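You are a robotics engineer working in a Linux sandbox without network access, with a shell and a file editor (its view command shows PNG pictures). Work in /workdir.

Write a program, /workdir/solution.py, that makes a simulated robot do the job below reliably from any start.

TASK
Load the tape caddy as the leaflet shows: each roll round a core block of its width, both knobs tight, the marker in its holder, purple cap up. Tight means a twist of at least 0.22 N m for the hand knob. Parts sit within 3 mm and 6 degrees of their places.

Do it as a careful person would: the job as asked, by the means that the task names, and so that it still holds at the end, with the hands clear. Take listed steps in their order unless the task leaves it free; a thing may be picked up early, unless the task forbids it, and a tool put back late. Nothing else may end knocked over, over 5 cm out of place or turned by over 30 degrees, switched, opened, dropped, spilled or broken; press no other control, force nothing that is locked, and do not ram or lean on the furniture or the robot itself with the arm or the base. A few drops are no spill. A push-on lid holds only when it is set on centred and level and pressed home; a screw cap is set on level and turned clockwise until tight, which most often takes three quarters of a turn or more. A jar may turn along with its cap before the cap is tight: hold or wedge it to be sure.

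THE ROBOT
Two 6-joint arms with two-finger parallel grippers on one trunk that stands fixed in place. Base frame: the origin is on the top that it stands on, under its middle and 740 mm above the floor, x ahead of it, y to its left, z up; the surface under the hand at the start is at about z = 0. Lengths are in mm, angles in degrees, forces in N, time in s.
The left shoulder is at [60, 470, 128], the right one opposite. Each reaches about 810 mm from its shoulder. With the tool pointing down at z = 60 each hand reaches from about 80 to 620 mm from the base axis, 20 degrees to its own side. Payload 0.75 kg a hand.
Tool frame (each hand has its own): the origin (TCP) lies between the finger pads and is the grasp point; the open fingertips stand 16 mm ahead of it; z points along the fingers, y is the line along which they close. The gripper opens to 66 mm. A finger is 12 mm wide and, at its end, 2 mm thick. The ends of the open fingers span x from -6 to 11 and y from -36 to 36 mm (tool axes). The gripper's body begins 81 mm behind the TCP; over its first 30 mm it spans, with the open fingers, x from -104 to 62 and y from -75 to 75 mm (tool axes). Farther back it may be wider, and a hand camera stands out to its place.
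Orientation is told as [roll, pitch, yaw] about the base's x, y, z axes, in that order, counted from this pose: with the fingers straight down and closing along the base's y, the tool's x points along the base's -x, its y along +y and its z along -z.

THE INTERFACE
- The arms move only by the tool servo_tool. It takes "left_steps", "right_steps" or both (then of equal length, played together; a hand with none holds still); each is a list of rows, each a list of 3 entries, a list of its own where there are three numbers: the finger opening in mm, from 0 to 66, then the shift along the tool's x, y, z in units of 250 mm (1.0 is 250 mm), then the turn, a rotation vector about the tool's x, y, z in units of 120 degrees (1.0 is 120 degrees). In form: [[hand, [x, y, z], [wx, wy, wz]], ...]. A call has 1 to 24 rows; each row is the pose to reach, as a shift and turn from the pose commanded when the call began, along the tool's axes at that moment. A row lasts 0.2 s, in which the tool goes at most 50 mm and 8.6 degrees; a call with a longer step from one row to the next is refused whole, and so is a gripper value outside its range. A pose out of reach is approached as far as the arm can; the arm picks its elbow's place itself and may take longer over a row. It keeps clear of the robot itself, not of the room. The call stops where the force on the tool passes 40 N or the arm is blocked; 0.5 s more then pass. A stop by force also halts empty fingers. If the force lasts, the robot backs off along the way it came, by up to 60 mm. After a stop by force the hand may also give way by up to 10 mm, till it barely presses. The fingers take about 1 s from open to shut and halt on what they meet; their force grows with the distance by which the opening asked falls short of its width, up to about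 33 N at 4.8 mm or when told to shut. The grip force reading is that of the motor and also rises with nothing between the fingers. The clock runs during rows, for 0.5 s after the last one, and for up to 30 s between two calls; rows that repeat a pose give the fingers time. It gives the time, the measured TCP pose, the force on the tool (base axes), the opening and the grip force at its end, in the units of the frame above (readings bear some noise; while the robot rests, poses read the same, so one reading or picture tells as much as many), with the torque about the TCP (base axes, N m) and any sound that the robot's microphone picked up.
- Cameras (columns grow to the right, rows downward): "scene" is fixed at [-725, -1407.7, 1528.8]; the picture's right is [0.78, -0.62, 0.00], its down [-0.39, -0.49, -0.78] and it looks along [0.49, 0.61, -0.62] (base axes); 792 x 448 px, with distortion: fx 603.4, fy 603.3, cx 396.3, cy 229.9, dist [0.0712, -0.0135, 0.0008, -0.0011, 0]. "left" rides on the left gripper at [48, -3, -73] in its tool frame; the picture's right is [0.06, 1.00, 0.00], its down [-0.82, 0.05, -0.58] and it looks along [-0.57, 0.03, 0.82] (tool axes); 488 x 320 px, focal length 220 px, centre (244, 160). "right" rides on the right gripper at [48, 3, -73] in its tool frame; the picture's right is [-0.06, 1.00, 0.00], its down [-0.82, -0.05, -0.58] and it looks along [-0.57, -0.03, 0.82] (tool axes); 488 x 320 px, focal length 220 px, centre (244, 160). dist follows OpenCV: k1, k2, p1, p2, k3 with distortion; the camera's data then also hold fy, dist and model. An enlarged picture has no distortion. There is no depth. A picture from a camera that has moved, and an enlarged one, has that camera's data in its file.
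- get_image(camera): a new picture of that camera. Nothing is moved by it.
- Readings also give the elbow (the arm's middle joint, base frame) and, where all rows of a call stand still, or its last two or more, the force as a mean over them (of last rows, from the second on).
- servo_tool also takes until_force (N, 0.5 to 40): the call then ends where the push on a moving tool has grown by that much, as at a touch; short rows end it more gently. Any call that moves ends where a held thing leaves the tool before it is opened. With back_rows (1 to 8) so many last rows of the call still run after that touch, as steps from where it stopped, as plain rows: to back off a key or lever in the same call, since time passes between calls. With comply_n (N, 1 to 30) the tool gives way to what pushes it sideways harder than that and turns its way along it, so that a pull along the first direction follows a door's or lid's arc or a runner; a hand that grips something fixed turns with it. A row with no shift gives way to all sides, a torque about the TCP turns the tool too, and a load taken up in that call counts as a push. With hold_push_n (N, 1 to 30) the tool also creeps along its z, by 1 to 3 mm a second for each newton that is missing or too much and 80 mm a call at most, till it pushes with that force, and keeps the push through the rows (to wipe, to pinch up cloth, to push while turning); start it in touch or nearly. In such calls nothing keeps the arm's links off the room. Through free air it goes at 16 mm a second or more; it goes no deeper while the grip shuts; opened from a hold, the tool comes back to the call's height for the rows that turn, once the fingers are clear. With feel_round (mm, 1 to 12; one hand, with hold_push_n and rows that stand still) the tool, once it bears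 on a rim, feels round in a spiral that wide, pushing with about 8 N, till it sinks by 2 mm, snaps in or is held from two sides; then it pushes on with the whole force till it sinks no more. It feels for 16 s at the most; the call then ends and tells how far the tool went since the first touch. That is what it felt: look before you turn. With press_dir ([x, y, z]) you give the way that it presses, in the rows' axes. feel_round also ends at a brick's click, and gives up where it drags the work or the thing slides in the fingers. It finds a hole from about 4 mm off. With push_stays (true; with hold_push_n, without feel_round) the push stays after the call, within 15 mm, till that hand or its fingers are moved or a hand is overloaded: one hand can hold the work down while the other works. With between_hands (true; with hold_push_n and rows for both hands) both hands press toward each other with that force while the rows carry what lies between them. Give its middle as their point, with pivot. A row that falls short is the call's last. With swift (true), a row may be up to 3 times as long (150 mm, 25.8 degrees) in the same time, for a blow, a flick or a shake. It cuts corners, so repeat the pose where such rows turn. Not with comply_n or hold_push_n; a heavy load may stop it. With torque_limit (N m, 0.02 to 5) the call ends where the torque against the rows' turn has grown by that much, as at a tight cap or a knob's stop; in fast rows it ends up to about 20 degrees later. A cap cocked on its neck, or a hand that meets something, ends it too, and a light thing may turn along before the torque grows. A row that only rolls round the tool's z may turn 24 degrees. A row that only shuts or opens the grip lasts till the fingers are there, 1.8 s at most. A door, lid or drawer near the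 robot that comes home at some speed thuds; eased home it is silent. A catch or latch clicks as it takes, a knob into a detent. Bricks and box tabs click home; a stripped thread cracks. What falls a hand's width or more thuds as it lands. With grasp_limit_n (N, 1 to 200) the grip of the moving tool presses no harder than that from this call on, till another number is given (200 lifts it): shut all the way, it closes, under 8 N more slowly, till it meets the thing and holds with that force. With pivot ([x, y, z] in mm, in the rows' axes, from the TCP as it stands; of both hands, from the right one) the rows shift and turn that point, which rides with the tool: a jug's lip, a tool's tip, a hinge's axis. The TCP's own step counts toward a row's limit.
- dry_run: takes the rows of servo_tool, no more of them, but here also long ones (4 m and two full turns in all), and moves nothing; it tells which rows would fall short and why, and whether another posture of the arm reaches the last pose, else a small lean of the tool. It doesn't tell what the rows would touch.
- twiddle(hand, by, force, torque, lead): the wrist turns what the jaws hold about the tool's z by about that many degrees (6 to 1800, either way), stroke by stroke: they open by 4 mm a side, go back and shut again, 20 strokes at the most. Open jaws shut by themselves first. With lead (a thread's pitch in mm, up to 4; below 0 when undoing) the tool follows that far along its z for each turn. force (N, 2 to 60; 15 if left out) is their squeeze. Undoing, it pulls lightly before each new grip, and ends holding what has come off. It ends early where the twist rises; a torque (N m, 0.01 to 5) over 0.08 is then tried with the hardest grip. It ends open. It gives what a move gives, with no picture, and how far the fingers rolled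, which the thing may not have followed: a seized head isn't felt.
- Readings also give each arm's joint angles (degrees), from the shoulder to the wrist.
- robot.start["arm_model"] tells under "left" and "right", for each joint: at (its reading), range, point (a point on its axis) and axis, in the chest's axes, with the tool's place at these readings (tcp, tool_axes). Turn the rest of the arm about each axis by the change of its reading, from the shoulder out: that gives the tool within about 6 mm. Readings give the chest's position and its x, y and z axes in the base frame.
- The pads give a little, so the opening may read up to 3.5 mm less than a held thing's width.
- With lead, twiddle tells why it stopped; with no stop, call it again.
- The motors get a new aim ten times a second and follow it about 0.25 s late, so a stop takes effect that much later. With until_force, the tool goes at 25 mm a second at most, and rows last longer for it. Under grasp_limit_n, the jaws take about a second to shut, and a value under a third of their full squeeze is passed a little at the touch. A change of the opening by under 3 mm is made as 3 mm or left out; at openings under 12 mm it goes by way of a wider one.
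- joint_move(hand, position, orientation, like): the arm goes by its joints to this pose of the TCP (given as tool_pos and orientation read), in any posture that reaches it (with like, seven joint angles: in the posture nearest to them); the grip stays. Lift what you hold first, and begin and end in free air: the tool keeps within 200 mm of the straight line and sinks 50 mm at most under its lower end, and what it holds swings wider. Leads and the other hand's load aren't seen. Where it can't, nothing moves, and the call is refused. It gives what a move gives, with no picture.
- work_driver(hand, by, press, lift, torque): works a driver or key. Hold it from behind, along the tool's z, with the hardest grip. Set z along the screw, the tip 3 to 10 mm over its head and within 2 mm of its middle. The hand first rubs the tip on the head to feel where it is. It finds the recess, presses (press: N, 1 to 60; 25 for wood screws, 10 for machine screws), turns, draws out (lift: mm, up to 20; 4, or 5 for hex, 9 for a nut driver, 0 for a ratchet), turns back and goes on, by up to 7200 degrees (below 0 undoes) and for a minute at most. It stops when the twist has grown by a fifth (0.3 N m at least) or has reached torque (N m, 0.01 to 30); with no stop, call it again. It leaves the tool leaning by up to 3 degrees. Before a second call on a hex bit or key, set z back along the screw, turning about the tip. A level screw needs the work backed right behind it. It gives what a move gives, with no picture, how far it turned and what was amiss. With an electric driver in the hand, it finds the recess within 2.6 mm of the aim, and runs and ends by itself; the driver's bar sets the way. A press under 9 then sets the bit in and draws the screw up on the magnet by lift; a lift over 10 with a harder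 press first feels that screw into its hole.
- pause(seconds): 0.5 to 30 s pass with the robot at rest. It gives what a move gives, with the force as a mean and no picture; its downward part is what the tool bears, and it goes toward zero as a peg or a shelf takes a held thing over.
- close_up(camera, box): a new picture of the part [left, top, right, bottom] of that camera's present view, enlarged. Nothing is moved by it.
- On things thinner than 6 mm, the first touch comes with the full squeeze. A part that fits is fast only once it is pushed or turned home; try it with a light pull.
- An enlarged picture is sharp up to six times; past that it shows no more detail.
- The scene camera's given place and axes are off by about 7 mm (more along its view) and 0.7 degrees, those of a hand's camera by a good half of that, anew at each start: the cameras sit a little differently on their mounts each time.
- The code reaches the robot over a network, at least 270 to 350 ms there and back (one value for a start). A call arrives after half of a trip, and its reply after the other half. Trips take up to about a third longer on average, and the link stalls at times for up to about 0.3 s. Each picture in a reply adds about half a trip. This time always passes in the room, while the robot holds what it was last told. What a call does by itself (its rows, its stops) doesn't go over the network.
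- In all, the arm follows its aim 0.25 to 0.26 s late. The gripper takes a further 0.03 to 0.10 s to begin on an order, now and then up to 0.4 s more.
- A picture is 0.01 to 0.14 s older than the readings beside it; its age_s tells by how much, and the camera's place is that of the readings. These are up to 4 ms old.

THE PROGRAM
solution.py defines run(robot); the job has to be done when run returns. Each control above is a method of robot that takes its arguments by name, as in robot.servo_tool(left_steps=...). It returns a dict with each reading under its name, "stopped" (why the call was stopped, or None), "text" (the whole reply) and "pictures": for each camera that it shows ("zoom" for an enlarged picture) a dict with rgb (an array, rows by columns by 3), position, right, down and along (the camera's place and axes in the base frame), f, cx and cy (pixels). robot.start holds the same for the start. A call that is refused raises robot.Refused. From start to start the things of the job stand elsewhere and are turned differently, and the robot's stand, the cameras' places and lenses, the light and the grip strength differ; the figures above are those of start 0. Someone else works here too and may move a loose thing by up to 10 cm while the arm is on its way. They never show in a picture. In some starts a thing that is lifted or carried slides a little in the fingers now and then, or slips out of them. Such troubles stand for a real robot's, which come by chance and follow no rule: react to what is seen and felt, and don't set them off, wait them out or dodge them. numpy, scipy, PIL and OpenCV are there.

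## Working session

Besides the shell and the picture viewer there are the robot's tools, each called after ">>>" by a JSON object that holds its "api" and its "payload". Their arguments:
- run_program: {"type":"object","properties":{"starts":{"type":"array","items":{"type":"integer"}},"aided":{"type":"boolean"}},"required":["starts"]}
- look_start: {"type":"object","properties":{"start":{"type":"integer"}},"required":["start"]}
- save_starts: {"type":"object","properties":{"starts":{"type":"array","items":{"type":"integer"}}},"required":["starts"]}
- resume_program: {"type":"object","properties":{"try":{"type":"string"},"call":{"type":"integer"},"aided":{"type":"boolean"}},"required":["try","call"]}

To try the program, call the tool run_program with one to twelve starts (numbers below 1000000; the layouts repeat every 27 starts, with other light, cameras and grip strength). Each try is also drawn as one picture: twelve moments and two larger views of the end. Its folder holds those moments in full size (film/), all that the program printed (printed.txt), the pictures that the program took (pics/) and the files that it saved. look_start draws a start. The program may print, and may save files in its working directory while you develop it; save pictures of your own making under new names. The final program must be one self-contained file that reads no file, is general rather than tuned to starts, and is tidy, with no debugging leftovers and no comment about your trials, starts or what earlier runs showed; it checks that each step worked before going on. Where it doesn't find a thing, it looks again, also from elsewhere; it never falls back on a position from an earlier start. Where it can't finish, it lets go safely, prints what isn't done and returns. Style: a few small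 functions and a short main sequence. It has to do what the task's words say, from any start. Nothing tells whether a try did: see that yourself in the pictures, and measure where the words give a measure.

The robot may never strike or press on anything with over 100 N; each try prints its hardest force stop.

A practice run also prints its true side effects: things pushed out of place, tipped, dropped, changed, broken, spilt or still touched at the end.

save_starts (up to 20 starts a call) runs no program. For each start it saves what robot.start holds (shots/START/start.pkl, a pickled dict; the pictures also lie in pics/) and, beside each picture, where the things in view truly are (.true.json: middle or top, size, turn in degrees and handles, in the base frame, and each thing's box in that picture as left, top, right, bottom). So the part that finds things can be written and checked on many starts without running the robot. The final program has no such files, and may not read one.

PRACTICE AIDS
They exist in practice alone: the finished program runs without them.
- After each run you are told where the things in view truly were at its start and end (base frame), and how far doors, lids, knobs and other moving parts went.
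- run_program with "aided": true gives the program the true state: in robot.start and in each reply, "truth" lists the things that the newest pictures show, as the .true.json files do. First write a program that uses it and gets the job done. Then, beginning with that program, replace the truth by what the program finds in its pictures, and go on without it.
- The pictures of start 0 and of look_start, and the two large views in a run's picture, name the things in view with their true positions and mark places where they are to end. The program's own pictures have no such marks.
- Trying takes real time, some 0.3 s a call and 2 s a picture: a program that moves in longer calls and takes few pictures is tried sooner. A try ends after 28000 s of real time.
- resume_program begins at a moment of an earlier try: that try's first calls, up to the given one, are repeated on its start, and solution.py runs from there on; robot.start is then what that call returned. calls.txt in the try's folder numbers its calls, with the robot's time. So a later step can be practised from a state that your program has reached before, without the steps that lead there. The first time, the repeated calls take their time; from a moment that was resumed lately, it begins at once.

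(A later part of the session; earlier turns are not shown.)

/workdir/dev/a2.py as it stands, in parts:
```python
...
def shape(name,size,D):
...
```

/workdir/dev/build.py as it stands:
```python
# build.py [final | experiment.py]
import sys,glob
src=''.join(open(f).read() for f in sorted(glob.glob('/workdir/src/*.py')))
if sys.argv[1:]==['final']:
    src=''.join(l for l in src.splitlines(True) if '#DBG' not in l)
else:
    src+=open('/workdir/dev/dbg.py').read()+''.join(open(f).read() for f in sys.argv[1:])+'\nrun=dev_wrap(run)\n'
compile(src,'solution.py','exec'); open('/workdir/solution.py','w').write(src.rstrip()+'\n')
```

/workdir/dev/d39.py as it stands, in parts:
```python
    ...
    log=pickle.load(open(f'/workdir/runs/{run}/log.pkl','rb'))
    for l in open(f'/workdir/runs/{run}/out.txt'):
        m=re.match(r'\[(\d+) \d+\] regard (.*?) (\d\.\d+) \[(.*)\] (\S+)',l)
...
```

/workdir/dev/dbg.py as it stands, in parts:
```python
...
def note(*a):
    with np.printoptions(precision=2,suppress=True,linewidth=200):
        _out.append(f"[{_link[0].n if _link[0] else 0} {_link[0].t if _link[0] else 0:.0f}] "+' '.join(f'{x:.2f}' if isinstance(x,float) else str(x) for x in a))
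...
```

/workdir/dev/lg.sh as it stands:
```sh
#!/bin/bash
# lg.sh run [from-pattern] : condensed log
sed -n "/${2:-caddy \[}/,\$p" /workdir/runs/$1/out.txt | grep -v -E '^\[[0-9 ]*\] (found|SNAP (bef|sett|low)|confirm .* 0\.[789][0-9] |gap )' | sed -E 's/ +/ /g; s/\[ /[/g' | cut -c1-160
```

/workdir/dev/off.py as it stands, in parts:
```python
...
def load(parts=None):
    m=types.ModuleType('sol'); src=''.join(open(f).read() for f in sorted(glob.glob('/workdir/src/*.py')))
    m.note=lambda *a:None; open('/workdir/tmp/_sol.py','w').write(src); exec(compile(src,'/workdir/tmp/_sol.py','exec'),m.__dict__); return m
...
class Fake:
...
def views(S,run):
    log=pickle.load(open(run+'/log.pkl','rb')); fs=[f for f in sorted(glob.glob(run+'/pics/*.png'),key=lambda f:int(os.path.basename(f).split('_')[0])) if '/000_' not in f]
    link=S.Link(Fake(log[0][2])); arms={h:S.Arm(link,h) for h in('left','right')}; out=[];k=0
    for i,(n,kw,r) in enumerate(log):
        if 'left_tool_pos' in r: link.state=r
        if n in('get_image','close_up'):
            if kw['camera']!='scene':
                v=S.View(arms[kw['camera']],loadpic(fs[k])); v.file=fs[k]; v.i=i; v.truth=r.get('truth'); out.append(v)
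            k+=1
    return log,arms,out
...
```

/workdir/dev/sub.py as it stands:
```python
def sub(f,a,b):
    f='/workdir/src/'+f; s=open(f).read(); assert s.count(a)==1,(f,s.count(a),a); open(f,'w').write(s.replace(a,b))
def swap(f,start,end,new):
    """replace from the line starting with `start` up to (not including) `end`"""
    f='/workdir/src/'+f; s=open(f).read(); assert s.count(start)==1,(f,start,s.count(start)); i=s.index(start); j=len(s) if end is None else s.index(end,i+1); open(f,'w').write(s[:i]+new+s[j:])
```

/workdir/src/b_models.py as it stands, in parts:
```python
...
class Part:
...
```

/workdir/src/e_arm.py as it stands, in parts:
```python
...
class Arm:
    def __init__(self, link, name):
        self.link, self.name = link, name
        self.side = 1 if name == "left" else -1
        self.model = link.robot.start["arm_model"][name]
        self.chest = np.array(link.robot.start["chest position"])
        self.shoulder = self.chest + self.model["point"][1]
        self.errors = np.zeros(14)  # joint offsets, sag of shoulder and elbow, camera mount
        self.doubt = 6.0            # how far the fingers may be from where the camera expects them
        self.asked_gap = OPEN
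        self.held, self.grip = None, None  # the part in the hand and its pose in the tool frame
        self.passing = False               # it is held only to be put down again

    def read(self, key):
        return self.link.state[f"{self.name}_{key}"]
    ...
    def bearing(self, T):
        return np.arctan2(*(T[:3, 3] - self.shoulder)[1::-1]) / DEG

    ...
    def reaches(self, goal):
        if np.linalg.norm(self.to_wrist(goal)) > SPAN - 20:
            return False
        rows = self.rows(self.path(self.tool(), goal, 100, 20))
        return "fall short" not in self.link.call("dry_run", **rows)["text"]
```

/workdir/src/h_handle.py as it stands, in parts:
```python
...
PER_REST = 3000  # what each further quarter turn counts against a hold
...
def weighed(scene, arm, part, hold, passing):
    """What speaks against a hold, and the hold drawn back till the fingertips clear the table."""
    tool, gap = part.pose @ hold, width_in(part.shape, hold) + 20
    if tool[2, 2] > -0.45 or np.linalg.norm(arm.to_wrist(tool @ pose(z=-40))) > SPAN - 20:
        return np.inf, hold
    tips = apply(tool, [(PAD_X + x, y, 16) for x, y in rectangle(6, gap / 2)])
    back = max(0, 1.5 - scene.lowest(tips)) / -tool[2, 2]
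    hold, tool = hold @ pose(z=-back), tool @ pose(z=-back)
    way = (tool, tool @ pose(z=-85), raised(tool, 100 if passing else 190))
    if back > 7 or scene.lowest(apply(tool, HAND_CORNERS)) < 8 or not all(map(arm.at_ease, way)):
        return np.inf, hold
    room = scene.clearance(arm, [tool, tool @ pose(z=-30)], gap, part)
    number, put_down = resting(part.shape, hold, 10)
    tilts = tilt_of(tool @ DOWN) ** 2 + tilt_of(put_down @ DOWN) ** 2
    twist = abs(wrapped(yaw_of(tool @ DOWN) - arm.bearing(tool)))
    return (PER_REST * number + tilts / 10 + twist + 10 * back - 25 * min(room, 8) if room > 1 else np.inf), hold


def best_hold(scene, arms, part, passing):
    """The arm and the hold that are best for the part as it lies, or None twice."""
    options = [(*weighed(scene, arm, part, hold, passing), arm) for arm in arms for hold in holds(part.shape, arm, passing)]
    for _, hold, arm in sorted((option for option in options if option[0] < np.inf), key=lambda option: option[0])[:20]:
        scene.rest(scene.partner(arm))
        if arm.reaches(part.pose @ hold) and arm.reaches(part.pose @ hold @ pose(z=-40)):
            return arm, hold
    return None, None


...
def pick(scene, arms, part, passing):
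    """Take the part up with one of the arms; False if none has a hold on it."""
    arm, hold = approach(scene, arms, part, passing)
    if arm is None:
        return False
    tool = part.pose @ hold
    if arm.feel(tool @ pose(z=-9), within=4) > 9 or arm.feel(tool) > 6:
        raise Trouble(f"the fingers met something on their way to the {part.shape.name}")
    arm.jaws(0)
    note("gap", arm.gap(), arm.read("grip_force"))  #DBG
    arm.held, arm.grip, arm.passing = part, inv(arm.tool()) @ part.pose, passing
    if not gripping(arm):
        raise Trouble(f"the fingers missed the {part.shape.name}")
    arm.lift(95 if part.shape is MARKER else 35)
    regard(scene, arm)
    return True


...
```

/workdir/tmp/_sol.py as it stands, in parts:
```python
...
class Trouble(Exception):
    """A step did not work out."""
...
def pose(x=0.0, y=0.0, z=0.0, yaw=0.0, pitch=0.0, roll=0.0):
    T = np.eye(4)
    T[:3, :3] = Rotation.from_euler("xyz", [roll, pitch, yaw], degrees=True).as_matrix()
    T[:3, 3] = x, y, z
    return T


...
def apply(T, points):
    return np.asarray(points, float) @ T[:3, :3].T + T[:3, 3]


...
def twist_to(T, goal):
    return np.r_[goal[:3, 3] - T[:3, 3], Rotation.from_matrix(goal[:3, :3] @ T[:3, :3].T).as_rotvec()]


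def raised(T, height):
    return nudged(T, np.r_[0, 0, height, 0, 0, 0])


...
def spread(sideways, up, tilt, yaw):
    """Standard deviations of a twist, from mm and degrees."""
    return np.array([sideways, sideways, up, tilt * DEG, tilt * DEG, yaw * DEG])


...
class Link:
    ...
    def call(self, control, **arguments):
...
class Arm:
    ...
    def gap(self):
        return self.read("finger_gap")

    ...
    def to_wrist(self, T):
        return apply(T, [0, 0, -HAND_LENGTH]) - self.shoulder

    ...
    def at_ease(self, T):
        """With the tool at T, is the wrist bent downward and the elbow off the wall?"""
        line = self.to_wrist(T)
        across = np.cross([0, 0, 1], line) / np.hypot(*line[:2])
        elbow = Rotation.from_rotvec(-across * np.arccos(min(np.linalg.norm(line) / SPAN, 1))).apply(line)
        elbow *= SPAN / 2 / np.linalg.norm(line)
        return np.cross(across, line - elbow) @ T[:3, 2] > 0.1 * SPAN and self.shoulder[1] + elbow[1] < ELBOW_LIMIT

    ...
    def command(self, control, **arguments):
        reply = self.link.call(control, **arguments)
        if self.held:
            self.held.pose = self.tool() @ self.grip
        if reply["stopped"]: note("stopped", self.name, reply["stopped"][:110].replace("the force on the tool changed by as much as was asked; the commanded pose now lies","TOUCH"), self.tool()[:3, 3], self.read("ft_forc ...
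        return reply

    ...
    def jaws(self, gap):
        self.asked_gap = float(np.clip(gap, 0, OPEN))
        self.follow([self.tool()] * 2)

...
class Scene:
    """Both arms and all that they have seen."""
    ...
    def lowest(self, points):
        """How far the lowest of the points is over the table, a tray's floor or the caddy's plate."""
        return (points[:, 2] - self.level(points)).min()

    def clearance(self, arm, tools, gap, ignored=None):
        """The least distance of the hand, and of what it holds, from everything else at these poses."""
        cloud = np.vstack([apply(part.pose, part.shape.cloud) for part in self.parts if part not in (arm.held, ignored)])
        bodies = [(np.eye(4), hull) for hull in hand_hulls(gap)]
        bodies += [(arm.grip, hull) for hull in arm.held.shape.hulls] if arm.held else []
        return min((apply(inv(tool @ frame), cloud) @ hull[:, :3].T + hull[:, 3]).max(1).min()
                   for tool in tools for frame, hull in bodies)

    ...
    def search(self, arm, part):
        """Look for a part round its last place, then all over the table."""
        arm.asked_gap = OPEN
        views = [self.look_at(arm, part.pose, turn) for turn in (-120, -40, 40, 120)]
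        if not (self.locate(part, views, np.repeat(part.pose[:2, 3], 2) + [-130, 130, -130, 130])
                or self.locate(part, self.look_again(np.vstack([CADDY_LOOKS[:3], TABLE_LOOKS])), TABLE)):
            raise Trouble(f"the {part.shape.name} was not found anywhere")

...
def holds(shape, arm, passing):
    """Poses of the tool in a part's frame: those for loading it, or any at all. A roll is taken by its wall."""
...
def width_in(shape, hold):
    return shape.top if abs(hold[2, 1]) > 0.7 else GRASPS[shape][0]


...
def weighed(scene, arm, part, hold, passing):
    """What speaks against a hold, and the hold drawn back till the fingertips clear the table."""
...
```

```bash
cd /workdir && dev/lg.sh 030_start29 "step 4" | awk -F'[][ ]' '($2>=205 && $2<=262) || ($2>=508 && $2<=575)' | grep -v -E "settle|cand" | cut -c1-190; cd dev; python3 - <<'E'
from off import *
log=pickle.load(open('/workdir/runs/030_start29/log.pkl','rb'))
for i in list(range(514,523))+list(range(540,547))+list(range(562,570)):
    n,k,r=log[i]
    print(i,n[:5],r.get('right_tool_pos'),r.get('right_orientation'),r.get('right_ft_force'),r.get('right_finger_gap'),[(t['centre'],t.get('tilt')) for t in r.get('truth',[]) if 'knob' in t['name']])
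E
```

```text
[206 358] pick right thick core block [303.8 -235.16 50.96] 89.56 0.01 0
[211 368] feel [-1.07 0.74 1.08 0.13 0.27 0.25] [-1.0, 0.4, 3.0]
[212 369] feel [0.8 -0.4 -0.69 0.2 -0.24 -0.15] [0.4, -0.6, 2.9]
[215 372] regard thick core block 0.96 [0.35 0.66 -0.73 0.32 0.05 -0.13] 33.00
[216 372] set_down right [204.81 3.1 44.76] 90.00 0.58 0.00
[218 378] stopped right stopped in row 4 (right hand): the held thing left the tool; the commanded pose is now the measured one [205.11 7.12 74.53] [-1.1, -3.4,
[218 378] TROUBLE the right arm was stopped: stopped in row 4 (right hand): the held thing left the tool; the commanded pose is now the measured one
[218 378] SNAP trouble
[231 402] SNAP locate 5 4
[234 417] pick left thick core block [183.44 -35.49 27.03] -31.36 40.01 1
[236 422] confirm thick core block 0.52 [-3.53 0.39 0.09 -0. 0. -0.2 ]
[245 440] SNAP locate 5 4
[247 440] pick left thick core block [183.81 -36.5 27.46] -30.99 39.94 1
[249 455] confirm thick core block 0.57 [-0.57 -0.79 0.15 -0. -0.01 -0.55]
[252 461] feel [-0.49 1.35 -0.88 0.33 -0.2 0.15] [-0.1, 6.2, 0.5]
[253 462] feel [1.02 -0.66 0.15 -0.09 0.14 0.07] [-1.2, 5.9, 1.2]
[256 466] regard thick core block 0.92 [-0.35 -0.33 -0.57 0.07 -0.44 0.18] 49.30
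[257 466] set_down left [165.28 88.91 37.97] -90.00 50.47 90.00
[261 477] feel [1.16 0.67 -3.41 0.22 0.02 0.08] [-0.1, -1.8, 6.7]
[509 887] pick right hand knob [147.86 -376.44 22.74] 56.81 0.00 0
[514 898] feel [0.35 0.75 -8.19 0.05 0.19 0.29] [0.0, -0.7, 2.0]
[515 899] feel [0.35 0.75 -8.19 0.05 0.19 0.29] [-0.6, -0.7, 3.5]
[516 900] feel [0.25 0.56 -6.89 0.06 0.19 0.29] [1.3, -0.7, 2.8]
[517 902] feel [0.25 0.56 -6.89 0.06 0.19 0.29] [-0.3, -0.5, 2.2]
[518 903] feel [0.26 0.56 -15.89 0.06 0.19 0.29] [0.0, 0.5, 1.4]
[519 904] feel [0.26 0.56 -15.89 0.06 0.19 0.29] [-0.3, 0.1, 2.9]
[520 905] feel [0.26 0.56 -15.89 0.06 0.19 0.29] [-0.1, -0.5, 2.8]
[521 906] feel [0.26 0.56 -15.89 0.06 0.19 0.29] [1.1, 0.7, 2.1]
[521 906] TROUBLE the fingers met something on their way to the hand knob
[521 906] SNAP trouble
[531 926] SNAP locate 3 4
[533 926] pick right hand knob [147.61 -376.29 22.4 ] 58.73 0.00 0
[538 939] feel [-0.77 0.09 -6.45 -0.3 0.04 0.2 ] [-0.1, -0.8, 2.7]
[539 940] feel [-0.77 0.09 -6.45 -0.3 0.04 0.2 ] [0.7, 0.7, 2.0]
[540 941] feel [-0.77 0.09 -6.45 -0.3 0.04 0.2 ] [0.6, 0.0, 3.2]
[541 942] feel [-0.76 0.09 -6.35 -0.3 0.04 0.2 ] [0.3, -0.4, 2.0]
[542 943] feel [-0.76 0.09 -15.35 -0.3 0.04 0.2 ] [0.1, -0.7, 2.2]
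[543 944] feel [-0.76 0.09 -15.35 -0.3 0.04 0.2 ] [0.1, -0.7, 2.8]
[544 945] feel [-0.76 0.09 -15.35 -0.3 0.04 0.2 ] [-0.7, -0.7, 2.8]
[545 946] feel [-0.76 0.09 -15.35 -0.3 0.04 0.2 ] [0.7, -0.1, 2.8]
[545 946] TROUBLE the fingers met something on their way to the hand knob
[545 946] SNAP trouble
[555 966] SNAP locate 3 4
[558 966] pick right hand knob [148.22 -375.16 22.11] 58.73 10.00 0
[563 980] feel [-0.02 -0.62 0.63 -0.17 0.27 0.3 ] [0.1, -0.4, 2.2]
[564 982] feel [0.04 -0.16 0.11 0. 0.17 0.32] [-0.3, 0.9, 2.8]
[567 986] regard hand knob 0.91 [-0.35 -0.69 0.01 0.34 0.03 0.66] 30.70
[568 986] set_down right [204.94 1.12 22.71] 90.00 9.89 0.00
[571 994] feel [-0.52 0.18 -1.81 -0.16 0.15 0.12] [-0.4, 0.0, 4.4]
514 servo [153.5, -370.1, 40.1] [-1.0, -2.0, 56.3] [0.0, -0.7, 2.0] 51.8 [([213.0, -446.0, 11.0], 0), ([155.0, -375.0, 11.0], 0)]
515 servo [153.5, -370.1, 40.1] [-1.0, -2.0, 56.3] [-0.6, -0.7, 3.5] 51.8 [([213.0, -446.0, 11.0], 0), ([155.0, -375.0, 11.0], 0)]
516 servo [153.6, -369.9, 38.8] [-1.0, -2.0, 56.3] [1.3, -0.7, 2.8] 51.8 [([213.0, -446.0, 11.0], 0), ([155.0, -375.0, 11.0], 0)]
517 servo [153.6, -369.9, 38.8] [-1.0, -2.0, 56.3] [-0.3, -0.5, 2.2] 51.8 [([213.0, -446.0, 11.0], 0), ([155.0, -375.0, 11.0], 0)]
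518 servo [153.6, -369.9, 38.8] [-1.0, -2.0, 56.3] [0.0, 0.5, 1.4] 51.8 [([213.0, -446.0, 11.0], 0), ([155.0, -375.0, 11.0], 0)]
519 servo [153.6, -369.9, 38.8] [-1.0, -2.0, 56.3] [-0.3, 0.1, 2.9] 51.8 [([213.0, -446.0, 11.0], 0), ([155.0, -375.0, 11.0], 0)]
520 servo [153.6, -369.9, 38.8] [-1.0, -2.0, 56.3] [-0.1, -0.5, 2.8] 51.8 [([213.0, -446.0, 11.0], 0), ([155.0, -375.0, 11.0], 0)]
521 servo [153.6, -369.9, 38.8] [-1.0, -2.0, 56.3] [1.1, 0.7, 2.1] 51.8 [([213.0, -446.0, 11.0], 0), ([155.0, -375.0, 11.0], 0)]
522 servo [153.4, -370.1, 38.3] [-0.9, -1.8, 56.6] [-1.0, -0.7, 3.0] 64.0 [([213.0, -446.0, 11.0], 0), ([155.0, -375.0, 11.0], 0)]
540 servo [154.6, -369.5, 38.1] [-0.7, -2.2, 56.2] [0.6, 0.0, 3.2] 51.8 [([213.0, -446.0, 11.0], 0), ([155.0, -375.0, 11.0], 0)]
541 servo [154.6, -369.5, 38.0] [-0.7, -2.2, 56.2] [0.3, -0.4, 2.0] 51.8 [([213.0, -446.0, 11.0], 0), ([155.0, -375.0, 11.0], 0)]
542 servo [154.6, -369.5, 38.0] [-0.7, -2.2, 56.2] [0.1, -0.7, 2.2] 51.8 [([213.0, -446.0, 11.0], 0), ([155.0, -375.0, 11.0], 0)]
543 servo [154.6, -369.5, 38.0] [-0.7, -2.2, 56.2] [0.1, -0.7, 2.8] 51.8 [([213.0, -446.0, 11.0], 0), ([155.0, -375.0, 11.0], 0)]
544 servo [154.6, -369.5, 38.0] [-0.7, -2.2, 56.2] [-0.7, -0.7, 2.8] 51.8 [([213.0, -446.0, 11.0], 0), ([155.0, -375.0, 11.0], 0)]
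545 servo [154.6, -369.5, 38.0] [-0.7, -2.2, 56.2] [0.7, -0.1, 2.8] 51.8 [([213.0, -446.0, 11.0], 0), ([155.0, -375.0, 11.0], 0)]
546 servo [154.4, -369.6, 37.3] [-0.7, -2.0, 56.6] [-0.1, -0.5, 2.4] 64.0 [([213.0, -446.0, 11.0], 0), ([155.0, -375.0, 11.0], 0)]
562 get_i None None None None [([213.0, -446.0, 11.0], 0), ([155.0, -375.0, 11.0], 0)]
563 servo [155.2, -366.0, 29.4] [-1.1, 7.7, 56.4] [0.1, -0.4, 2.2] 51.8 [([213.0, -446.0, 11.0], 0), ([155.0, -375.0, 11.0], 0)]
564 servo [154.3, -367.8, 21.0] [-1.1, 7.9, 56.4] [-0.3, 0.9, 2.8] 51.8 [([213.0, -446.0, 11.0], 0), ([155.0, -375.0, 11.0], 0)]
565 servo [154.7, -368.3, 20.9] [-1.0, 7.9, 56.5] [-0.2, 0.4, 0.9] 30.7 [([213.0, -446.0, 11.0], 0), ([156.0, -375.0, 11.0], 0)]
566 servo [155.7, -367.8, 56.4] [-1.2, 7.5, 56.6] [1.0, 0.7, -4.4] 30.7 [([213.0, -446.0, 11.0], 0), ([157.0, -374.0, 46.0], 0)]
567 get_i None None None None [([213.0, -446.0, 11.0], 0), ([157.0, -374.0, 46.0], 0)]
568 dry_r None None None None [([213.0, -446.0, 11.0], 0), ([157.0, -374.0, 46.0], 0)]
569 servo [206.2, 8.8, 87.1] [-1.7, 7.8, 88.5] [-1.8, -8.8, -1.0] 30.7 [([213.0, -446.0, 11.0], 0), ([213.0, 0.0, 76.0], 0)]
```

```bash
cd /workdir/dev; python3 - <<'E'
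from off import *
log=pickle.load(open('/workdir/runs/030_start29/log.pkl','rb'))
m=log[0][2]['arm_model']['right']; print(m['range'])
for i in (508,509,514,516,518,521,556,557,558,564):
    n,k,r=log[i]
    print(i,n,r.get('right_joint angles'),r.get('right_elbow'),' | '.join(l for l in r['text'].split('\n') if not l.startswith(('left_','chest','right_')))[:330])
E
```

```text
[[-175.0, 175.0], [-104.0, 70.0], [0.0, 0.0], [2.0, 178.0], [-175.0, 175.0], [-105.0, 126.0], [-175.0, 175.0]]
508 dry_run None None every row is in reach
509 dry_run None None every row is in reach
514 servo_tool [48.0, -33.7, 0.0, 158.5, -0.8, 53.1, -7.8] [-18.0, -557.3, 411.0] t: 897.9 | right hand out of reach, approached as far as the arm can: row 7 (row 7: the arm would meet the robot's body; short by 7.0 mm and 0.0 degrees) | right joints allow a turn about the tool's z of: [0.0, 0.0]
516 servo_tool [48.0, -33.5, 0.0, 158.6, -0.8, 52.8, -7.8] [-17.1, -556.2, 411.0] t: 900.5 | right hand out of reach, approached as far as the arm can: row 2 (row 2: the arm would meet the robot's body; short by 5.0 mm and 0.0 degrees) | right joints allow a turn about the tool's z of: [0.0, 0.0]
518 servo_tool [48.0, -33.5, 0.0, 158.6, -0.8, 52.8, -7.8] [-17.1, -556.2, 411.0] t: 902.6 | right hand out of reach, approached as far as the arm can: row 1 (row 1: the arm would meet the robot's body; short by 4.0 mm and 0.0 degrees) | right joints allow a turn about the tool's z of: [0.0, 0.0]
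521 servo_tool [48.0, -33.5, 0.0, 158.6, -0.8, 52.8, -7.8] [-17.1, -556.2, 411.0] t: 905.8 | right hand out of reach, approached as far as the arm can: row 1 (row 1: the arm would meet the robot's body; short by 4.0 mm and 0.0 degrees) | right joints allow a turn about the tool's z of: [0.0, 0.0]
556 dry_run None None right hand would fall short: row 6 (row 6: the arm would meet the robot's body; short by 8.0 mm and 4.0 degrees; another posture of the arm reaches the last pose)
557 dry_run None None every row is in reach
558 dry_run None None every row is in reach
564 servo_tool [50.1, -20.1, 0.0, 154.9, -2.4, 53.0, -4.8] [29.9, -506.1, 430.0] t: 981.8 | right joints allow a turn about the tool's z of: [10.0, -10.0]
```

```bash
cd /workdir/dev && python3 - <<'E'
from sub import *
sub('e_arm.py','''        self.passing = False               # it is held only to be put down again
''','''        self.passing = False               # it is held only to be put down again
        self.balked = []                   # poses of the tool that it did not get down to
''')
sub('h_handle.py','''    return (PER_REST * number + tilts / 10 + twist + 10 * back - 25 * min(room, 8) if room > 1 else np.inf), hold
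''','''    balks = sum(np.linalg.norm(twist_to(tool, T) / spread(15, 15, 12, 12)) < 1 for T in arm.balked)
    cost = PER_REST * number + 500 * balks + tilts / 10 + twist + 10 * back - 25 * min(room, 8)
    return (cost if room > 1 else np.inf), hold
''')
sub('h_handle.py','''        if arm.reaches(part.pose @ hold) and arm.reaches(part.pose @ hold @ pose(z=-40)):
''','''        tool = part.pose @ hold
        nearer = pose(yaw=arm.bearing(tool))[:3, 0] * -8
        if arm.reaches(pose(*nearer) @ tool) and arm.reaches(tool @ pose(z=-40)):
''')
sub('h_handle.py','''        raise Trouble(f"the fingers met something on their way to the {part.shape.name}")
''','''        arm.balked.append(tool)
        raise Trouble(f"the fingers did not get down to the {part.shape.name}")
''')
E
cd ..; for f in runs/*/out.txt; do grep -H -B3 "stopped.*held thing left" $f | sed -E 's/ +/ /g; s/\[ /[/g; s/runs\///; s/\/out.txt//; s/stopped in row|the held thing left the tool; the commanded pose is now the measured one//g' | grep -E "regard|stopped" | cut -c1-120 | tail -2; done; ls runs | awk -F_ '$1>=17' | tr '\n' ' '; echo; grep -H regard runs/0{19,2,3}*/out.txt | sed -E 's/ +/ /g; s/\[ /[/g; s/runs\///; s/\/out.txt//' | python3 -c "
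import sys,re,numpy as np
for l in sys.stdin:
    m=re.search(r'(\d\.\d+) \[(.*)\]',l.split('regard')[1]); t=np.array(m[2].split(),float)
    if np.linalg.norm(t[:3])>5 or np.abs(t[3:]).max()>6: print(l.strip()[:130])"
```

```text
022_start4:[291 482] stopped right  4 (right hand):  [508.47 -237.8 199.89] [1.0, 0.1, 1.2]
022_start4:[291 482] TROUBLE the right arm was stopped:  4 (right hand): 
023_start5:[637 1002] stopped right  1 (right hand):  [158.75 -61.44 54.32] [-1.1, -0.1, 0.5]
023_start5:[637 1002] TROUBLE the right arm was stopped:  1 (right hand): 
029_start4:[449 763] stopped right  3 (right hand):  [375.79 -237.1 137.37] [-0.1, 0.5, -0.5]
029_start4:[449 763] TROUBLE the right arm was stopped:  3 (right hand): 
030_start27:[118 210] stopped right  5 (right hand):  [440.58 -234.99 64.51] [0.4, 0.1, 0.1]
030_start27:[118 210] TROUBLE the right arm was stopped:  5 (right hand): 
030_start29:[218 378] stopped right  4 (right hand):  [205.11 7.12 74.53] [-1.1, -3.4, -0.7]
030_start29:[218 378] TROUBLE the right arm was stopped:  4 (right hand): 
017_start0 018_start0 019_start1 019_start3 020_start3 021_start3 021_start4 021_start5 021_start6 022_start3 022_start4 022_start5 022_start6 023_start5 024_start5 025_start3 025_start8 026_start8 027_start8 028_start8 029_start4 029_start6 029_start7 029_start9 030_start10 030_start11 030_start12 030_start27 030_start28 030_start29 
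019_start1:[167 299] regard blue tape 0.88 [11.85 1.21 -5.37 -2. 20.05 0.27] 13.20
019_start1:[181 323] regard blue tape 0.82 [6.05 -0.92 -1.96 1.6 6.98 -0.81] 13.50
019_start1:[493 841] regard yellow tape 0.97 [0.47 0.32 6.06 -0.27 -1.3 -0. ] 12.70
019_start1:[731 1340] regard marker 0.81 [-4.92 1. -0.11 0.17 -3. -0.05] 18.10
022_start5:[320 533] regard orange tape 0.95 [1.95 -0.8 5.87 0.49 -0.08 0.02] 11.90
022_start6:[170 305] regard thin core block 0.89 [1.11 0.02 -1.67 -0.29 11.02 -0.49] 33.00
023_start5:[636 1000] regard yoke 0.38 [1.84 -4.13 6.88 -4.3 7.23 1.5 ] 29.20
027_start8:[609 1061] regard hand knob 0.90 [-0.93 -0.12 -4.96 0.3 -1.2 0.48] 30.40
029_start4:[278 470] regard thick core block 0.48 [10.09 6.99 -5.77 -12.31 28.43 -0.31] 33.10
029_start4:[280 473] regard thick core block 0.48 [-2.93 1.98 -3.41 -5.62 -12.47 1.61] 33.10
029_start6:[580 1030] regard hand knob 0.85 [-3.08 0.53 -3.3 -0.44 -21.99 -0.05] 30.80
029_start6:[599 1069] regard hand knob 0.83 [-1.28 0.82 -0.97 1.93 -1.28 -7.69] 33.20
```

```bash
cd /workdir && cat > dev/e17.py <<'E'
# stress test: let go of carried parts at random moments
_plain=Arm.follow; _plan={'n':None}; _rng=[None]; PROB=dict(knob=1.0,marker=1.0,yoke=0.5,tape=0.4,block=0.3)
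def _follow(self,poses,**options):
    if self.held and _plan['n'] is not None and not options and len(poses)>3:
        _plan['n']-=1
        if _plan['n']<0:
            _plan['n']=None; part=self.held; k=_rng[0].integers(2,len(poses)+1)
            rows=self.rows(poses[:k]+[poses[k-1]]*3); key=list(rows)[0]
            for r in rows[key][k-1:]: r[0]=min(66,self.gap()+24)
            self.command('servo_tool',**rows); self.jaws(0); r=self.link.call('get_image',camera='scene'); c=part.pose[:3,3]
            name=part.shape.name; note('DROPPED',name,self.name,c,[(t['centre'],t['tilt']) for t in r.get('truth',[]) if name.split()[-1][:4] in t['name'] and name.split()[0] in t['name'].replace('chalk','marker').replace('carrying','yoke') and np.linalg.norm(np.array(t['centre'][:2])-c[:2])<150])
            return 'the held thing left the tool'
    return _plain(self,poses,**options)
Arm.follow=_follow
_load=load
def load(scene,shape,point,height):
    if _rng[0] is None: _rng[0]=np.random.default_rng(int(abs(scene.link_seed)))
    _plan['n']=_rng[0].integers(0,4) if _rng[0].random()<PROB[shape.name.split()[-1]] else None
    _load(scene,shape,point,height)
Scene.link_seed=property(lambda s: 10*s.left.link.robot.start['left_tool_pos'][0]+1000*s.left.link.robot.start['right_tool_pos'][2])
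E
python3 dev/build.py dev/e17.py
```

```text
(no output)
```

>>> {"api": "run_program", "payload": {"starts": [13,32,35,37], "aided": true}}

```text
start 13: the program ran to its end; ended at 1784 s after 994 calls; force stops 0; side effects: none; picture: runs/031_start13/film.png
truly, at the start (base frame, mm): caddy base middle [391.0, 0.0, 72.0], turned -91.0 degrees; thick core block middle [242.0, -235.0, 31.0], turned -90.0 degrees; blue court tape middle [256.0, 242.0, 31.0], turned -87.0 degrees; thin core block middle [446.0, -235.0, 19.0], turned -90.0 degrees; green court tape middle [307.0, 365.0, 19.0], turned -87.0 degrees; thick core block middle [310.0, -235.0, 31.0], turned -90.0 degrees; red court tape middle [440.0, 372.0, 31.0], turned -87.0 degrees; thick core block middle [514.0, -235.0, 31.0], turned -90.0 degrees; orange court tape middle [486.0, 254.0, 31.0], turned -87.0 degrees; thin core block middle [378.0, -235.0, 19.0], turned -90.0 degrees; yellow court tape middle [371.0, 248.0, 19.0], turned -87.0 degrees; carrying yoke middle [348.0, -318.0, 13.0], turned 0.0 degrees; chalk marker middle [508.0, -380.0, 65.0], turned -90.0 degrees; hand knob middle [137.0, -335.0, 11.0], turned 165.0 degrees; hand knob middle [283.0, -473.0, 11.0], turned -153.0 degrees; parts tray middle [378.0, -300.0, 13.0], turned -90.0 degrees
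truly, at the end (base frame, mm): caddy base middle [388.0, 2.0, 72.0], turned -90.0 degrees; blue court tape middle [406.0, 76.0, 43.0], turned -52.0 degrees; green court tape middle [404.0, -72.0, 31.0], turned -132.0 degrees; thick core block middle [405.0, 77.0, 93.0], turned -90.0 degrees; red court tape middle [406.0, 77.0, 93.0], turned -152.0 degrees; thick core block middle [405.0, -72.0, 68.0], turned -90.0 degrees; orange court tape middle [404.0, -72.0, 68.0], turned -130.0 degrees; thin core block middle [405.0, -73.0, 106.0], turned -90.0 degrees; yellow court tape middle [405.0, -72.0, 106.0], turned -102.0 degrees; carrying yoke middle [406.0, 2.0, 128.0], turned 90.0 degrees; chalk marker middle [330.0, 2.0, 77.0], turned -178.0 degrees; hand knob middle [406.0, 77.0, 145.0], turned 43.0 degrees; hand knob middle [405.0, -73.0, 145.0], turned 59.0 degrees; parts tray middle [368.0, 308.0, 8.0], turned -87.0 degrees; parts tray middle [378.0, -300.0, 13.0], turned -90.0 degrees
Trying again: the left arm was stopped: the held thing left the tool
Trying again: the left arm was stopped: the held thing left the tool
Trying again: the left arm fell short
Trying again: the left arm was stopped: the held thing left the tool
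Trying again: the right arm was stopped: the held thing left the tool
Trying again: the right arm was stopped: the held thing left the tool
Trying again: the right arm was stopped: the held thing left the tool
The caddy is loaded.

start 32: the program ran to its end; ended at 272 s after 151 calls; force stops 0; side effects: none; picture: runs/031_start32/film.png
truly, at the start (base frame, mm): caddy base middle [395.0, -10.0, 72.0], turned -88.0 degrees; thick core block middle [233.0, -472.0, 25.0], turned 40.0 degrees; blue court tape middle [263.0, 240.0, 31.0], turned -90.0 degrees; thin core block middle [446.0, -235.0, 19.0], turned -90.0 degrees; green court tape middle [320.0, 360.0, 19.0], turned -90.0 degrees; thick core block middle [310.0, -235.0, 31.0], turned -90.0 degrees; red court tape middle [453.0, 360.0, 31.0], turned -90.0 degrees; thick core block middle [514.0, -235.0, 31.0], turned -90.0 degrees; orange court tape middle [493.0, 240.0, 31.0], turned -90.0 degrees; thin core block middle [378.0, -235.0, 19.0], turned -90.0 degrees; yellow court tape middle [378.0, 240.0, 19.0], turned -90.0 degrees; carrying yoke middle [348.0, -318.0, 13.0], turned 0.0 degrees; chalk marker middle [508.0, -380.0, 65.0], turned -90.0 degrees; hand knob middle [231.0, -383.0, 17.0], turned 93.0 degrees; hand knob middle [392.0, -479.0, 11.0], turned 70.0 degrees; parts tray middle [378.0, -300.0, 13.0], turned -90.0 degrees
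truly, at the end (base frame, mm): caddy base middle [395.0, -10.0, 72.0], turned -88.0 degrees; thick core block middle [409.0, 66.0, 43.0], turned 93.0 degrees; blue court tape middle [263.0, 240.0, 31.0], turned -90.0 degrees; thin core block middle [550.0, -136.0, 17.0], turned -80.0 degrees; green court tape middle [320.0, 360.0, 19.0], turned -90.0 degrees; thick core block middle [310.0, -235.0, 31.0], turned -90.0 degrees; red court tape middle [453.0, 360.0, 31.0], turned -90.0 degrees; thick core block middle [514.0, -235.0, 31.0], turned -90.0 degrees; orange court tape middle [493.0, 240.0, 31.0], turned -90.0 degrees; thin core block middle [378.0, -235.0, 19.0], turned -90.0 degrees; yellow court tape middle [378.0, 240.0, 19.0], turned -90.0 degrees; carrying yoke middle [348.0, -318.0, 13.0], turned 0.0 degrees; chalk marker middle [508.0, -380.0, 65.0], turned -90.0 degrees; hand knob middle [231.0, -383.0, 17.0], turned 93.0 degrees; hand knob middle [392.0, -479.0, 11.0], turned 70.0 degrees; parts tray middle [378.0, -300.0, 13.0], turned -90.0 degrees
Trying again: the right arm was stopped: the held thing left the tool
Trying again: no hold was found on the thin core block
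Not finished: the right arm fell short. Not in place: thin core block, blue tape, green tape, thick core block, thick core block, red tape, orange tape, thin core block, yellow tape, yoke, hand knob, hand knob, marker.

start 35: the program ran to its end; ended at 796 s after 471 calls; force stops 0; side effects: none; picture: runs/031_start35/film.png
truly, at the start (base frame, mm): caddy base middle [397.0, -16.0, 72.0], turned -89.0 degrees; thick core block middle [242.0, -235.0, 31.0], turned -90.0 degrees; blue court tape middle [237.0, 240.0, 31.0], turned -90.0 degrees; thin core block middle [446.0, -235.0, 19.0], turned -90.0 degrees; green court tape middle [295.0, 360.0, 19.0], turned -90.0 degrees; thick core block middle [310.0, -235.0, 31.0], turned -90.0 degrees; red court tape middle [428.0, 359.0, 31.0], turned -90.0 degrees; thick core block middle [514.0, -235.0, 31.0], turned -90.0 degrees; orange court tape middle [467.0, 239.0, 31.0], turned -90.0 degrees; thin core block middle [378.0, -235.0, 19.0], turned -90.0 degrees; yellow court tape middle [352.0, 240.0, 19.0], turned -90.0 degrees; carrying yoke middle [316.0, -333.0, 13.0], turned -1.0 degrees; chalk marker middle [508.0, -380.0, 65.0], turned -90.0 degrees; hand knob middle [277.0, -400.0, 17.0], turned -113.0 degrees; hand knob middle [396.0, -400.0, 17.0], turned 29.0 degrees; parts tray middle [378.0, -300.0, 13.0], turned -90.0 degrees
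truly, at the end (base frame, mm): caddy base middle [397.0, -16.0, 72.0], turned -89.0 degrees; thick core block middle [413.0, 59.0, 43.0], turned -88.0 degrees; blue court tape middle [412.0, 59.0, 43.0], turned -156.0 degrees; thin core block middle [416.0, -91.0, 31.0], turned -89.0 degrees; green court tape middle [417.0, -90.0, 31.0], turned -130.0 degrees; thick core block middle [414.0, 59.0, 93.0], turned -90.0 degrees; red court tape middle [513.0, 45.0, 49.0], turned -110.0 degrees; thick core block middle [416.0, -91.0, 68.0], turned -89.0 degrees; orange court tape middle [467.0, 239.0, 31.0], turned -90.0 degrees; thin core block middle [378.0, -235.0, 19.0], turned -90.0 degrees; yellow court tape middle [352.0, 240.0, 19.0], turned -90.0 degrees; carrying yoke middle [316.0, -333.0, 13.0], turned -1.0 degrees; chalk marker middle [508.0, -380.0, 65.0], turned -90.0 degrees; hand knob middle [277.0, -400.0, 17.0], turned -113.0 degrees; hand knob middle [395.0, -400.0, 17.0], turned 29.0 degrees; parts tray middle [352.0, 300.0, 8.0], turned -90.0 degrees
Trying again: the right arm was stopped: the held thing left the tool
Trying again: no hold was found on the thick core block
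Trying again: the left arm was stopped: the held thing left the tool
Trying again: no hold was found on the red tape
Not finished: the left arm fell short. Not in place: red tape, orange tape, thin core block, yellow tape, yoke, hand knob, hand knob, marker.

start 37: the program ran to its end; ended at 1450 s after 797 calls; force stops 0; side effects: none; picture: runs/031_start37/film.png
truly, at the start (base frame, mm): caddy base middle [394.0, -12.0, 72.0], turned -88.0 degrees; thick core block middle [142.0, -271.0, 25.0], turned -116.0 degrees; blue court tape middle [264.0, 241.0, 31.0], turned -91.0 degrees; thin core block middle [446.0, -235.0, 19.0], turned -90.0 degrees; green court tape middle [324.0, 360.0, 19.0], turned -91.0 degrees; thick core block middle [305.0, -212.0, 31.0], turned -177.0 degrees; red court tape middle [457.0, 357.0, 31.0], turned -91.0 degrees; thick core block middle [514.0, -235.0, 31.0], turned -90.0 degrees; orange court tape middle [494.0, 236.0, 31.0], turned -91.0 degrees; thin core block middle [378.0, -235.0, 19.0], turned -90.0 degrees; yellow court tape middle [379.0, 238.0, 19.0], turned -91.0 degrees; carrying yoke middle [351.0, -375.0, 13.0], turned 172.0 degrees; chalk marker middle [508.0, -380.0, 65.0], turned -90.0 degrees; hand knob middle [214.0, -472.0, 11.0], turned 50.0 degrees; hand knob middle [300.0, -462.0, 11.0], turned 168.0 degrees; parts tray middle [378.0, -300.0, 13.0], turned -90.0 degrees
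truly, at the end (base frame, mm): caddy base middle [389.0, -12.0, 72.0], turned -88.0 degrees; thick core block middle [405.0, 63.0, 43.0], turned -89.0 degrees; blue court tape middle [405.0, 62.0, 43.0], turned -144.0 degrees; green court tape middle [410.0, -85.0, 31.0], turned -131.0 degrees; thick core block middle [405.0, 63.0, 93.0], turned -89.0 degrees; red court tape middle [406.0, 63.0, 93.0], turned -151.0 degrees; orange court tape middle [410.0, -85.0, 68.0], turned -131.0 degrees; thin core block middle [409.0, -86.0, 106.0], turned -88.0 degrees; yellow court tape middle [409.0, -86.0, 106.0], turned -104.0 degrees; carrying yoke middle [408.0, -11.0, 128.0], turned -88.0 degrees; chalk marker middle [331.0, -14.0, 77.0], turned -41.0 degrees; hand knob middle [405.0, 63.0, 145.0], turned -3.0 degrees; hand knob middle [409.0, -87.0, 145.0], turned 83.0 degrees; parts tray middle [381.0, 298.0, 8.0], turned -91.0 degrees; parts tray middle [378.0, -300.0, 13.0], turned -90.0 degrees
Trying again: the left arm was stopped: the held thing left the tool
Trying again: the right arm was stopped: the held thing left the tool
Trying again: the right arm was stopped: the held thing left the tool
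Trying again: the right arm was stopped: the held thing left the tool
Trying again: the right arm was stopped: the held thing left the tool
The caddy is loaded.
```

```bash
cd /workdir && for r in 13 32 35 37; do echo "== $r"; sed -n '/caddy \[/,$p' runs/031_start$r/out.txt | awk '/DROPPED/{n=1} /SNAP step/{n=0} n' | grep -E "DROPPED|found|TROUBLE|GAVE|pick|set_down|search_caddy" | sed -E 's/ +/ /g; s/\[ /[/g; s/arm was stopped: the held thing left the tool//' | grep -v -E "TROUBLE the (left|right) $" | cut -c1-120; done
```

```text
== 13
[150 258] DROPPED blue tape left [461.15 90.02 174.31] [([523.0, 154.0, 51.0], 90)]
[168 288] found blue tape [524.61 156.1 51.06] 90.27 0.83 [39.55 64.27 115.79]
[170 288] pick left blue tape [476. 163.41 59.24] -73.08 40.27 0
[180 307] set_down left [150.66 42.12 53.54] -90.00 45.39 0.00
[190 324] pick left blue tape [151.62 40.09 48.05] -74.34 20.00 0
[355 598] DROPPED red tape left [481.44 71.37 174.15] [([572.0, 139.0, 52.0], 136)]
[372 627] found red tape [574.48 140.71 51.41] 42.43 0.86 [152.72 62.08 53.58]
[379 627] pick left red tape [589.7 123.75 95.08] 92.00 53.46 0
[386 645] TROUBLE the left arm fell short
[400 669] found red tape [573.6 140.62 51.56] 43.48 0.83 [162.65 68.32 59.43]
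[408 669] pick left red tape [589.25 134.78 97.9 ] 103.04 50.03 0
[541 903] DROPPED yellow tape left [208.23 -3.46 28.83] [([204.0, -3.0, 13.0], 0)]
[554 926] found yellow tape [208.01 -3.59 11.61] 0.01 0.59 [210.63 204.72 69.15]
[557 933] pick right yellow tape [165.11 7.84 22.4 ] 75.00 20.01 0
[623 1036] DROPPED hand knob right [193.82 -75.42 60.81] [([183.0, -107.0, 11.0], 0)]
[634 1056] found hand knob [186.19 -106.24 10.24] 0.00 0.91 [198.97 93.33 83.54]
[636 1056] pick right hand knob [186.19 -106.24 22.74] 77.75 0.00 0
[646 1074] set_down right [204.59 -0.55 22.21] 90.00 1.01 0.00
[657 1091] pick left hand knob [205.39 -1.11 23. ] -91.33 0.00 0
[788 1370] DROPPED hand knob right [286.22 -471.82 40.1 ] [([283.0, -474.0, 11.0], 0)]
[798 1389] found hand knob [285.64 -471.39 10.44] 0.00 0.92 [224.51 111.2 100.02]
[800 1389] pick right hand knob [285.64 -471.39 22.94] 5.18 0.00 0
[932 1673] DROPPED marker right [341.17 2.15 85.22] [([254.0, 17.0, 18.0], 99)]
[947 1700] found marker [257.12 18.32 15.88] 98.39 0.82 [120.96 84.91 153.05]
[949 1700] pick right marker [202.38 13.5 18.67] 5.71 48.40 0
[963 1726] set_down right [186.61 -43.48 114.03] 140.00 50.20 0.00
[971 1742] pick right marker [196.26 -49.13 109.86] 64.81 15.00 0
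== 32
[127 221] DROPPED thin core block right [425.07 -86.42 178.03] [([550.0, -136.0, 17.0], 90)]
[144 252] found thin core block [553.34 -134.62 15.48] 91.62 0.70 [99.5 83.39 55.67]
[147 252] TROUBLE no hold was found on the thin core block
[150 269] GAVE UP the right arm fell short
== 35
[78 144] DROPPED thick core block right [206.55 0.92 68.14] [([114.0, 58.0, 17.0], 90)]
[91 168] found thick core block [115.31 58.45 16.25] 91.16 0.80 [122.06 97.71 64.6 ]
[101 185] pick right thick core block [117.56 59.47 29.26] 30.36 1.18 2
[111 202] set_down right [229.94 1.66 27.14] 90.00 0.95 90.00
[121 219] pick right thick core block [230.79 2.31 29.8 ] 90.48 0.00 2
[131 233] set_down right [229.72 2.76 28.23] 90.00 1.15 90.00
[141 250] pick right thick core block [229.48 4.2 29.8 ] 90.46 0.00 2
[151 264] set_down right [229.42 1.09 26.72] 90.00 1.02 90.00
[161 281] pick right thick core block [229.53 2.27 29.8 ] 89.85 0.00 2
[171 295] set_down right [229.77 2.69 28.16] 90.00 1.33 90.00
[181 311] pick right thick core block [230.26 3.86 29.8 ] 90.37 0.00 2
[190 325] TROUBLE no hold was found on the thick core block
[194 328] set_down right [219.97 52.99 27.42] 90.00 1.43 90.00
[203 341] pick right thick core block [219.75 50.28 28.4 ] 90.65 40.00 1
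[214 356] set_down right [214.98 -88.46 35.74] 90.00 50.68 90.00
[222 369] pick right thick core block [232.41 -100.2 39.11] -0.47 30.00 0
[234 387] set_down right [176.67 -1.62 42.98] 140.00 60.75 0.00
[244 408] pick left thick core block [175.37 0.35 45.24] -38.84 20.00 0
[449 752] DROPPED red tape left [479.6 124.25 158.36] [([513.0, 45.0, 49.0], 90)]
[467 782] found red tape [514.53 45.29 46.54] 89.66 0.84 [152.68 49.54 40.71]
[467 782] TROUBLE no hold was found on the red tape
[470 793] GAVE UP the left arm fell short
== 37
[146 250] DROPPED blue tape left [260.18 242.67 163.79] [([263.0, 238.0, 31.0], 0)]
[164 282] found blue tape [260.25 239.99 31.14] 0.01 0.96 [74.77 116.23 188.86]
[166 282] pick left blue tape [237.98 201.57 54.43] -30.00 20.01 0
[385 646] DROPPED thin core block right [377.54 -232.24 33.56] [([377.0, -233.0, 19.0], 0)]
[396 667] found thin core block [377.72 -231.25 18.11] 0.00 0.86 [251.26 203.71 127.25]
[398 667] pick right thin core block [377.74 -231.66 30.9 ] 92.62 20.00 0
[505 846] DROPPED hand knob right [207.52 1.08 27.55] [([201.0, -2.0, 11.0], 0)]
[518 869] found hand knob [199.52 -0.93 10.37] 0.00 0.92 [252.2 113.58 94.53]
[521 877] pick left hand knob [199.51 -0.93 22.87] -88.69 0.00 0
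[630 1101] DROPPED hand knob right [346.03 -242.77 117.82] [([344.0, -260.0, 17.0], 0)]
[641 1124] found hand knob [344.5 -257.95 16.34] 0.00 0.87 [252.6 110.75 91.1 ]
[643 1124] pick right hand knob [344.5 -257.95 28.84] 22.70 0.00 0
[759 1377] DROPPED marker right [508.58 -378.36 34.84] [([508.0, -379.0, 65.0], 0)]
[771 1398] found marker [508.85 -376.87 64.66] 0.01 0.57 [147.41 101.69 155.39]
[773 1398] pick right marker [510.26 -376.49 115.53] 15.00 15.01 0
```

```bash
cd /workdir/dev && cat > d42.py <<'E'
# why are holds rejected? d42.py RUN SNAP PARTINDEX
from off import *
S=load(); S.snap=S.show=lambda *a:None
def scene_at(run,n):
    log=pickle.load(open(f'/workdir/runs/{run}/log.pkl','rb')); s=pickle.load(open(f'/workdir/runs/{run}/snaps.pkl','rb'))[n]
    sh={x.name:x for x in S.LOOSE+[S.CADDY,S.TRAY]}
    sc=S.Scene(Fake(log[0][2])); sc.parts=[S.Part(sh[k],T) for k,T in s['parts']]; sc.caddy=sc.parts[0]; sc.loaded=[sc.parts[i] for i in s['loaded']]
    sc.left.link.state=[r for _,_,r in log[:n+1] if 'left_tool_pos' in r][-1]
    for a,d in zip(sc.arms,s['arms']): a.errors=d['errors']
    return sc,log,s
if __name__=='__main__':
    run,n=sys.argv[1],int(sys.argv[2]); sc,log,s=scene_at(run,n)
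    part=sc.parts[int(sys.argv[3])]; print(s['label'],part.shape.name); print(part.pose)
    for flip in (0,1):
      for arm in sc.arms:
        for hold in S.holds(part.shape,arm,True):
            tool=part.pose@hold
            if tool[2,2]>-0.45 or np.linalg.norm(arm.to_wrist(tool@S.pose(z=-40)))>S.SPAN-20: continue
            c,h=S.weighed(sc,arm,part,hold,True); gap=S.width_in(part.shape,hold)+20
            if c<np.inf or len(sys.argv)>4: print(flip,arm.name,tool[:3,3],tool[:3,2],round(c),'' ) if c<np.inf else print(flip,arm.name,tool[:3,3],tool[:3,2],'ease',[int(arm.at_ease(T)) for T in (tool,tool@S.pose(z=-85),S.raised(tool,100))],'low',round(sc.lowest(S.apply(tool,S.HAND_CORNERS))),'room',round(sc.clearance(arm,[tool,tool@S.pose(z=-30)],gap,part),1))
      part.pose=part.pose@S.pose(z=part.shape.top,roll=180)
    for i in range(n-4,n+1): print(i,log[i][0],log[i][2]['text'][:150] if log[i][0]=='dry_run' else '')
E
grep -E "SNAP locate" ../runs/031_start32/out.txt ../runs/031_start35/out.txt; python3 d42.py 031_start32 147 6 v | head -40
```

```text
../runs/031_start32/out.txt:[144 252] SNAP locate 9 4
../runs/031_start35/out.txt:[91 168] SNAP locate 3 4
../runs/031_start35/out.txt:[467 782] SNAP locate 5 4
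trouble orange tape
[[  1.    -0.    -0.   495.8 ]
 [  0.     1.     0.   241.  ]
 [  0.    -0.     1.     6.06]
 [  0.     0.     0.     1.  ]]
0 left [499.75 197.13  54.46] [-0.17 -0.   -0.98] -148 
0 left [498.44 197.12  54.57] [ 0. -0. -1.] -168 
0 left [497.14 197.12  54.46] [ 0.17  0.   -0.98] -148 
0 left [495.88 197.11  54.12] [ 0.34  0.   -0.94] -88 
0 left [494.69 197.11  53.57] [ 0.5   0.   -0.87] 12 
0 left [493.62 197.11  52.82] [ 0.64  0.   -0.77] 152 
0 left [492.7  197.1   51.89] [ 0.77  0.   -0.64] ease [0, 1, 1] low 38 room 10.3
0 left [491.95 197.1   50.82] [ 0.87  0.   -0.5 ] ease [0, 0, 0] low 22 room -1.3
0 left [510.97 199.64  54.46] [-0.17 -0.05 -0.98] -134 
0 left [509.71 199.3   54.57] [ 0. -0. -1.] -154 
0 left [508.46 198.96  54.46] [ 0.17  0.05 -0.98] -134 
0 left [507.24 198.63  54.12] [ 0.33  0.09 -0.94] -74 
0 left [506.09 198.32  53.57] [ 0.48  0.13 -0.87] 27 
0 left [505.06 198.04  52.82] [ 0.62  0.17 -0.77] 167 
0 left [504.17 197.8   51.89] [ 0.74  0.2  -0.64] 347 
0 left [503.44 197.6   50.82] [ 0.84  0.23 -0.5 ] ease [0, 1, 1] low 22 room 3.2
0 left [521.16 204.98  54.46] [-0.15 -0.09 -0.98] -120 
0 left [520.03 204.33  54.57] [ 0. -0. -1.] -140 
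0 left [518.91 203.67  54.46] [ 0.15  0.09 -0.98] -120 
0 left [517.82 203.04  54.12] [ 0.3   0.17 -0.94] -60 
0 left [516.79 202.44  53.57] [ 0.43  0.25 -0.87] 41 
0 left [515.87 201.9   52.82] [ 0.56  0.32 -0.77] 181 
0 left [515.07 201.44  51.89] [ 0.66  0.39 -0.64] 361 
0 left [514.42 201.06  50.82] [ 0.75  0.44 -0.5 ] 604 
0 left [530.51 213.67  54.12] [-0.24 -0.24 -0.94] -46 
0 left [529.62 212.77  54.45] [-0.12 -0.12 -0.98] -106 
0 left [528.7  211.85  54.57] [ 0. -0. -1.] -126 
0 left [527.79 210.92  54.46] [ 0.12  0.12 -0.98] -106 
0 left [526.9  210.03  54.12] [ 0.24  0.24 -0.94] -46 
0 left [526.06 209.19  53.56] [ 0.35  0.35 -0.87] 54 
0 left [525.31 208.43  52.82] [ 0.45  0.46 -0.77] 194 
0 left [524.65 207.77  51.89] [ 0.54  0.54 -0.64] 375 
0 left [524.13 207.24  50.82] [ 0.61  0.61 -0.5 ] ease [1, 1, 1] low 28 room -18.5
0 left [537.99 226.34  51.89] [-0.38 -0.66 -0.64] 387 
0 left [537.53 225.54  52.81] [-0.32 -0.56 -0.77] 207 
```

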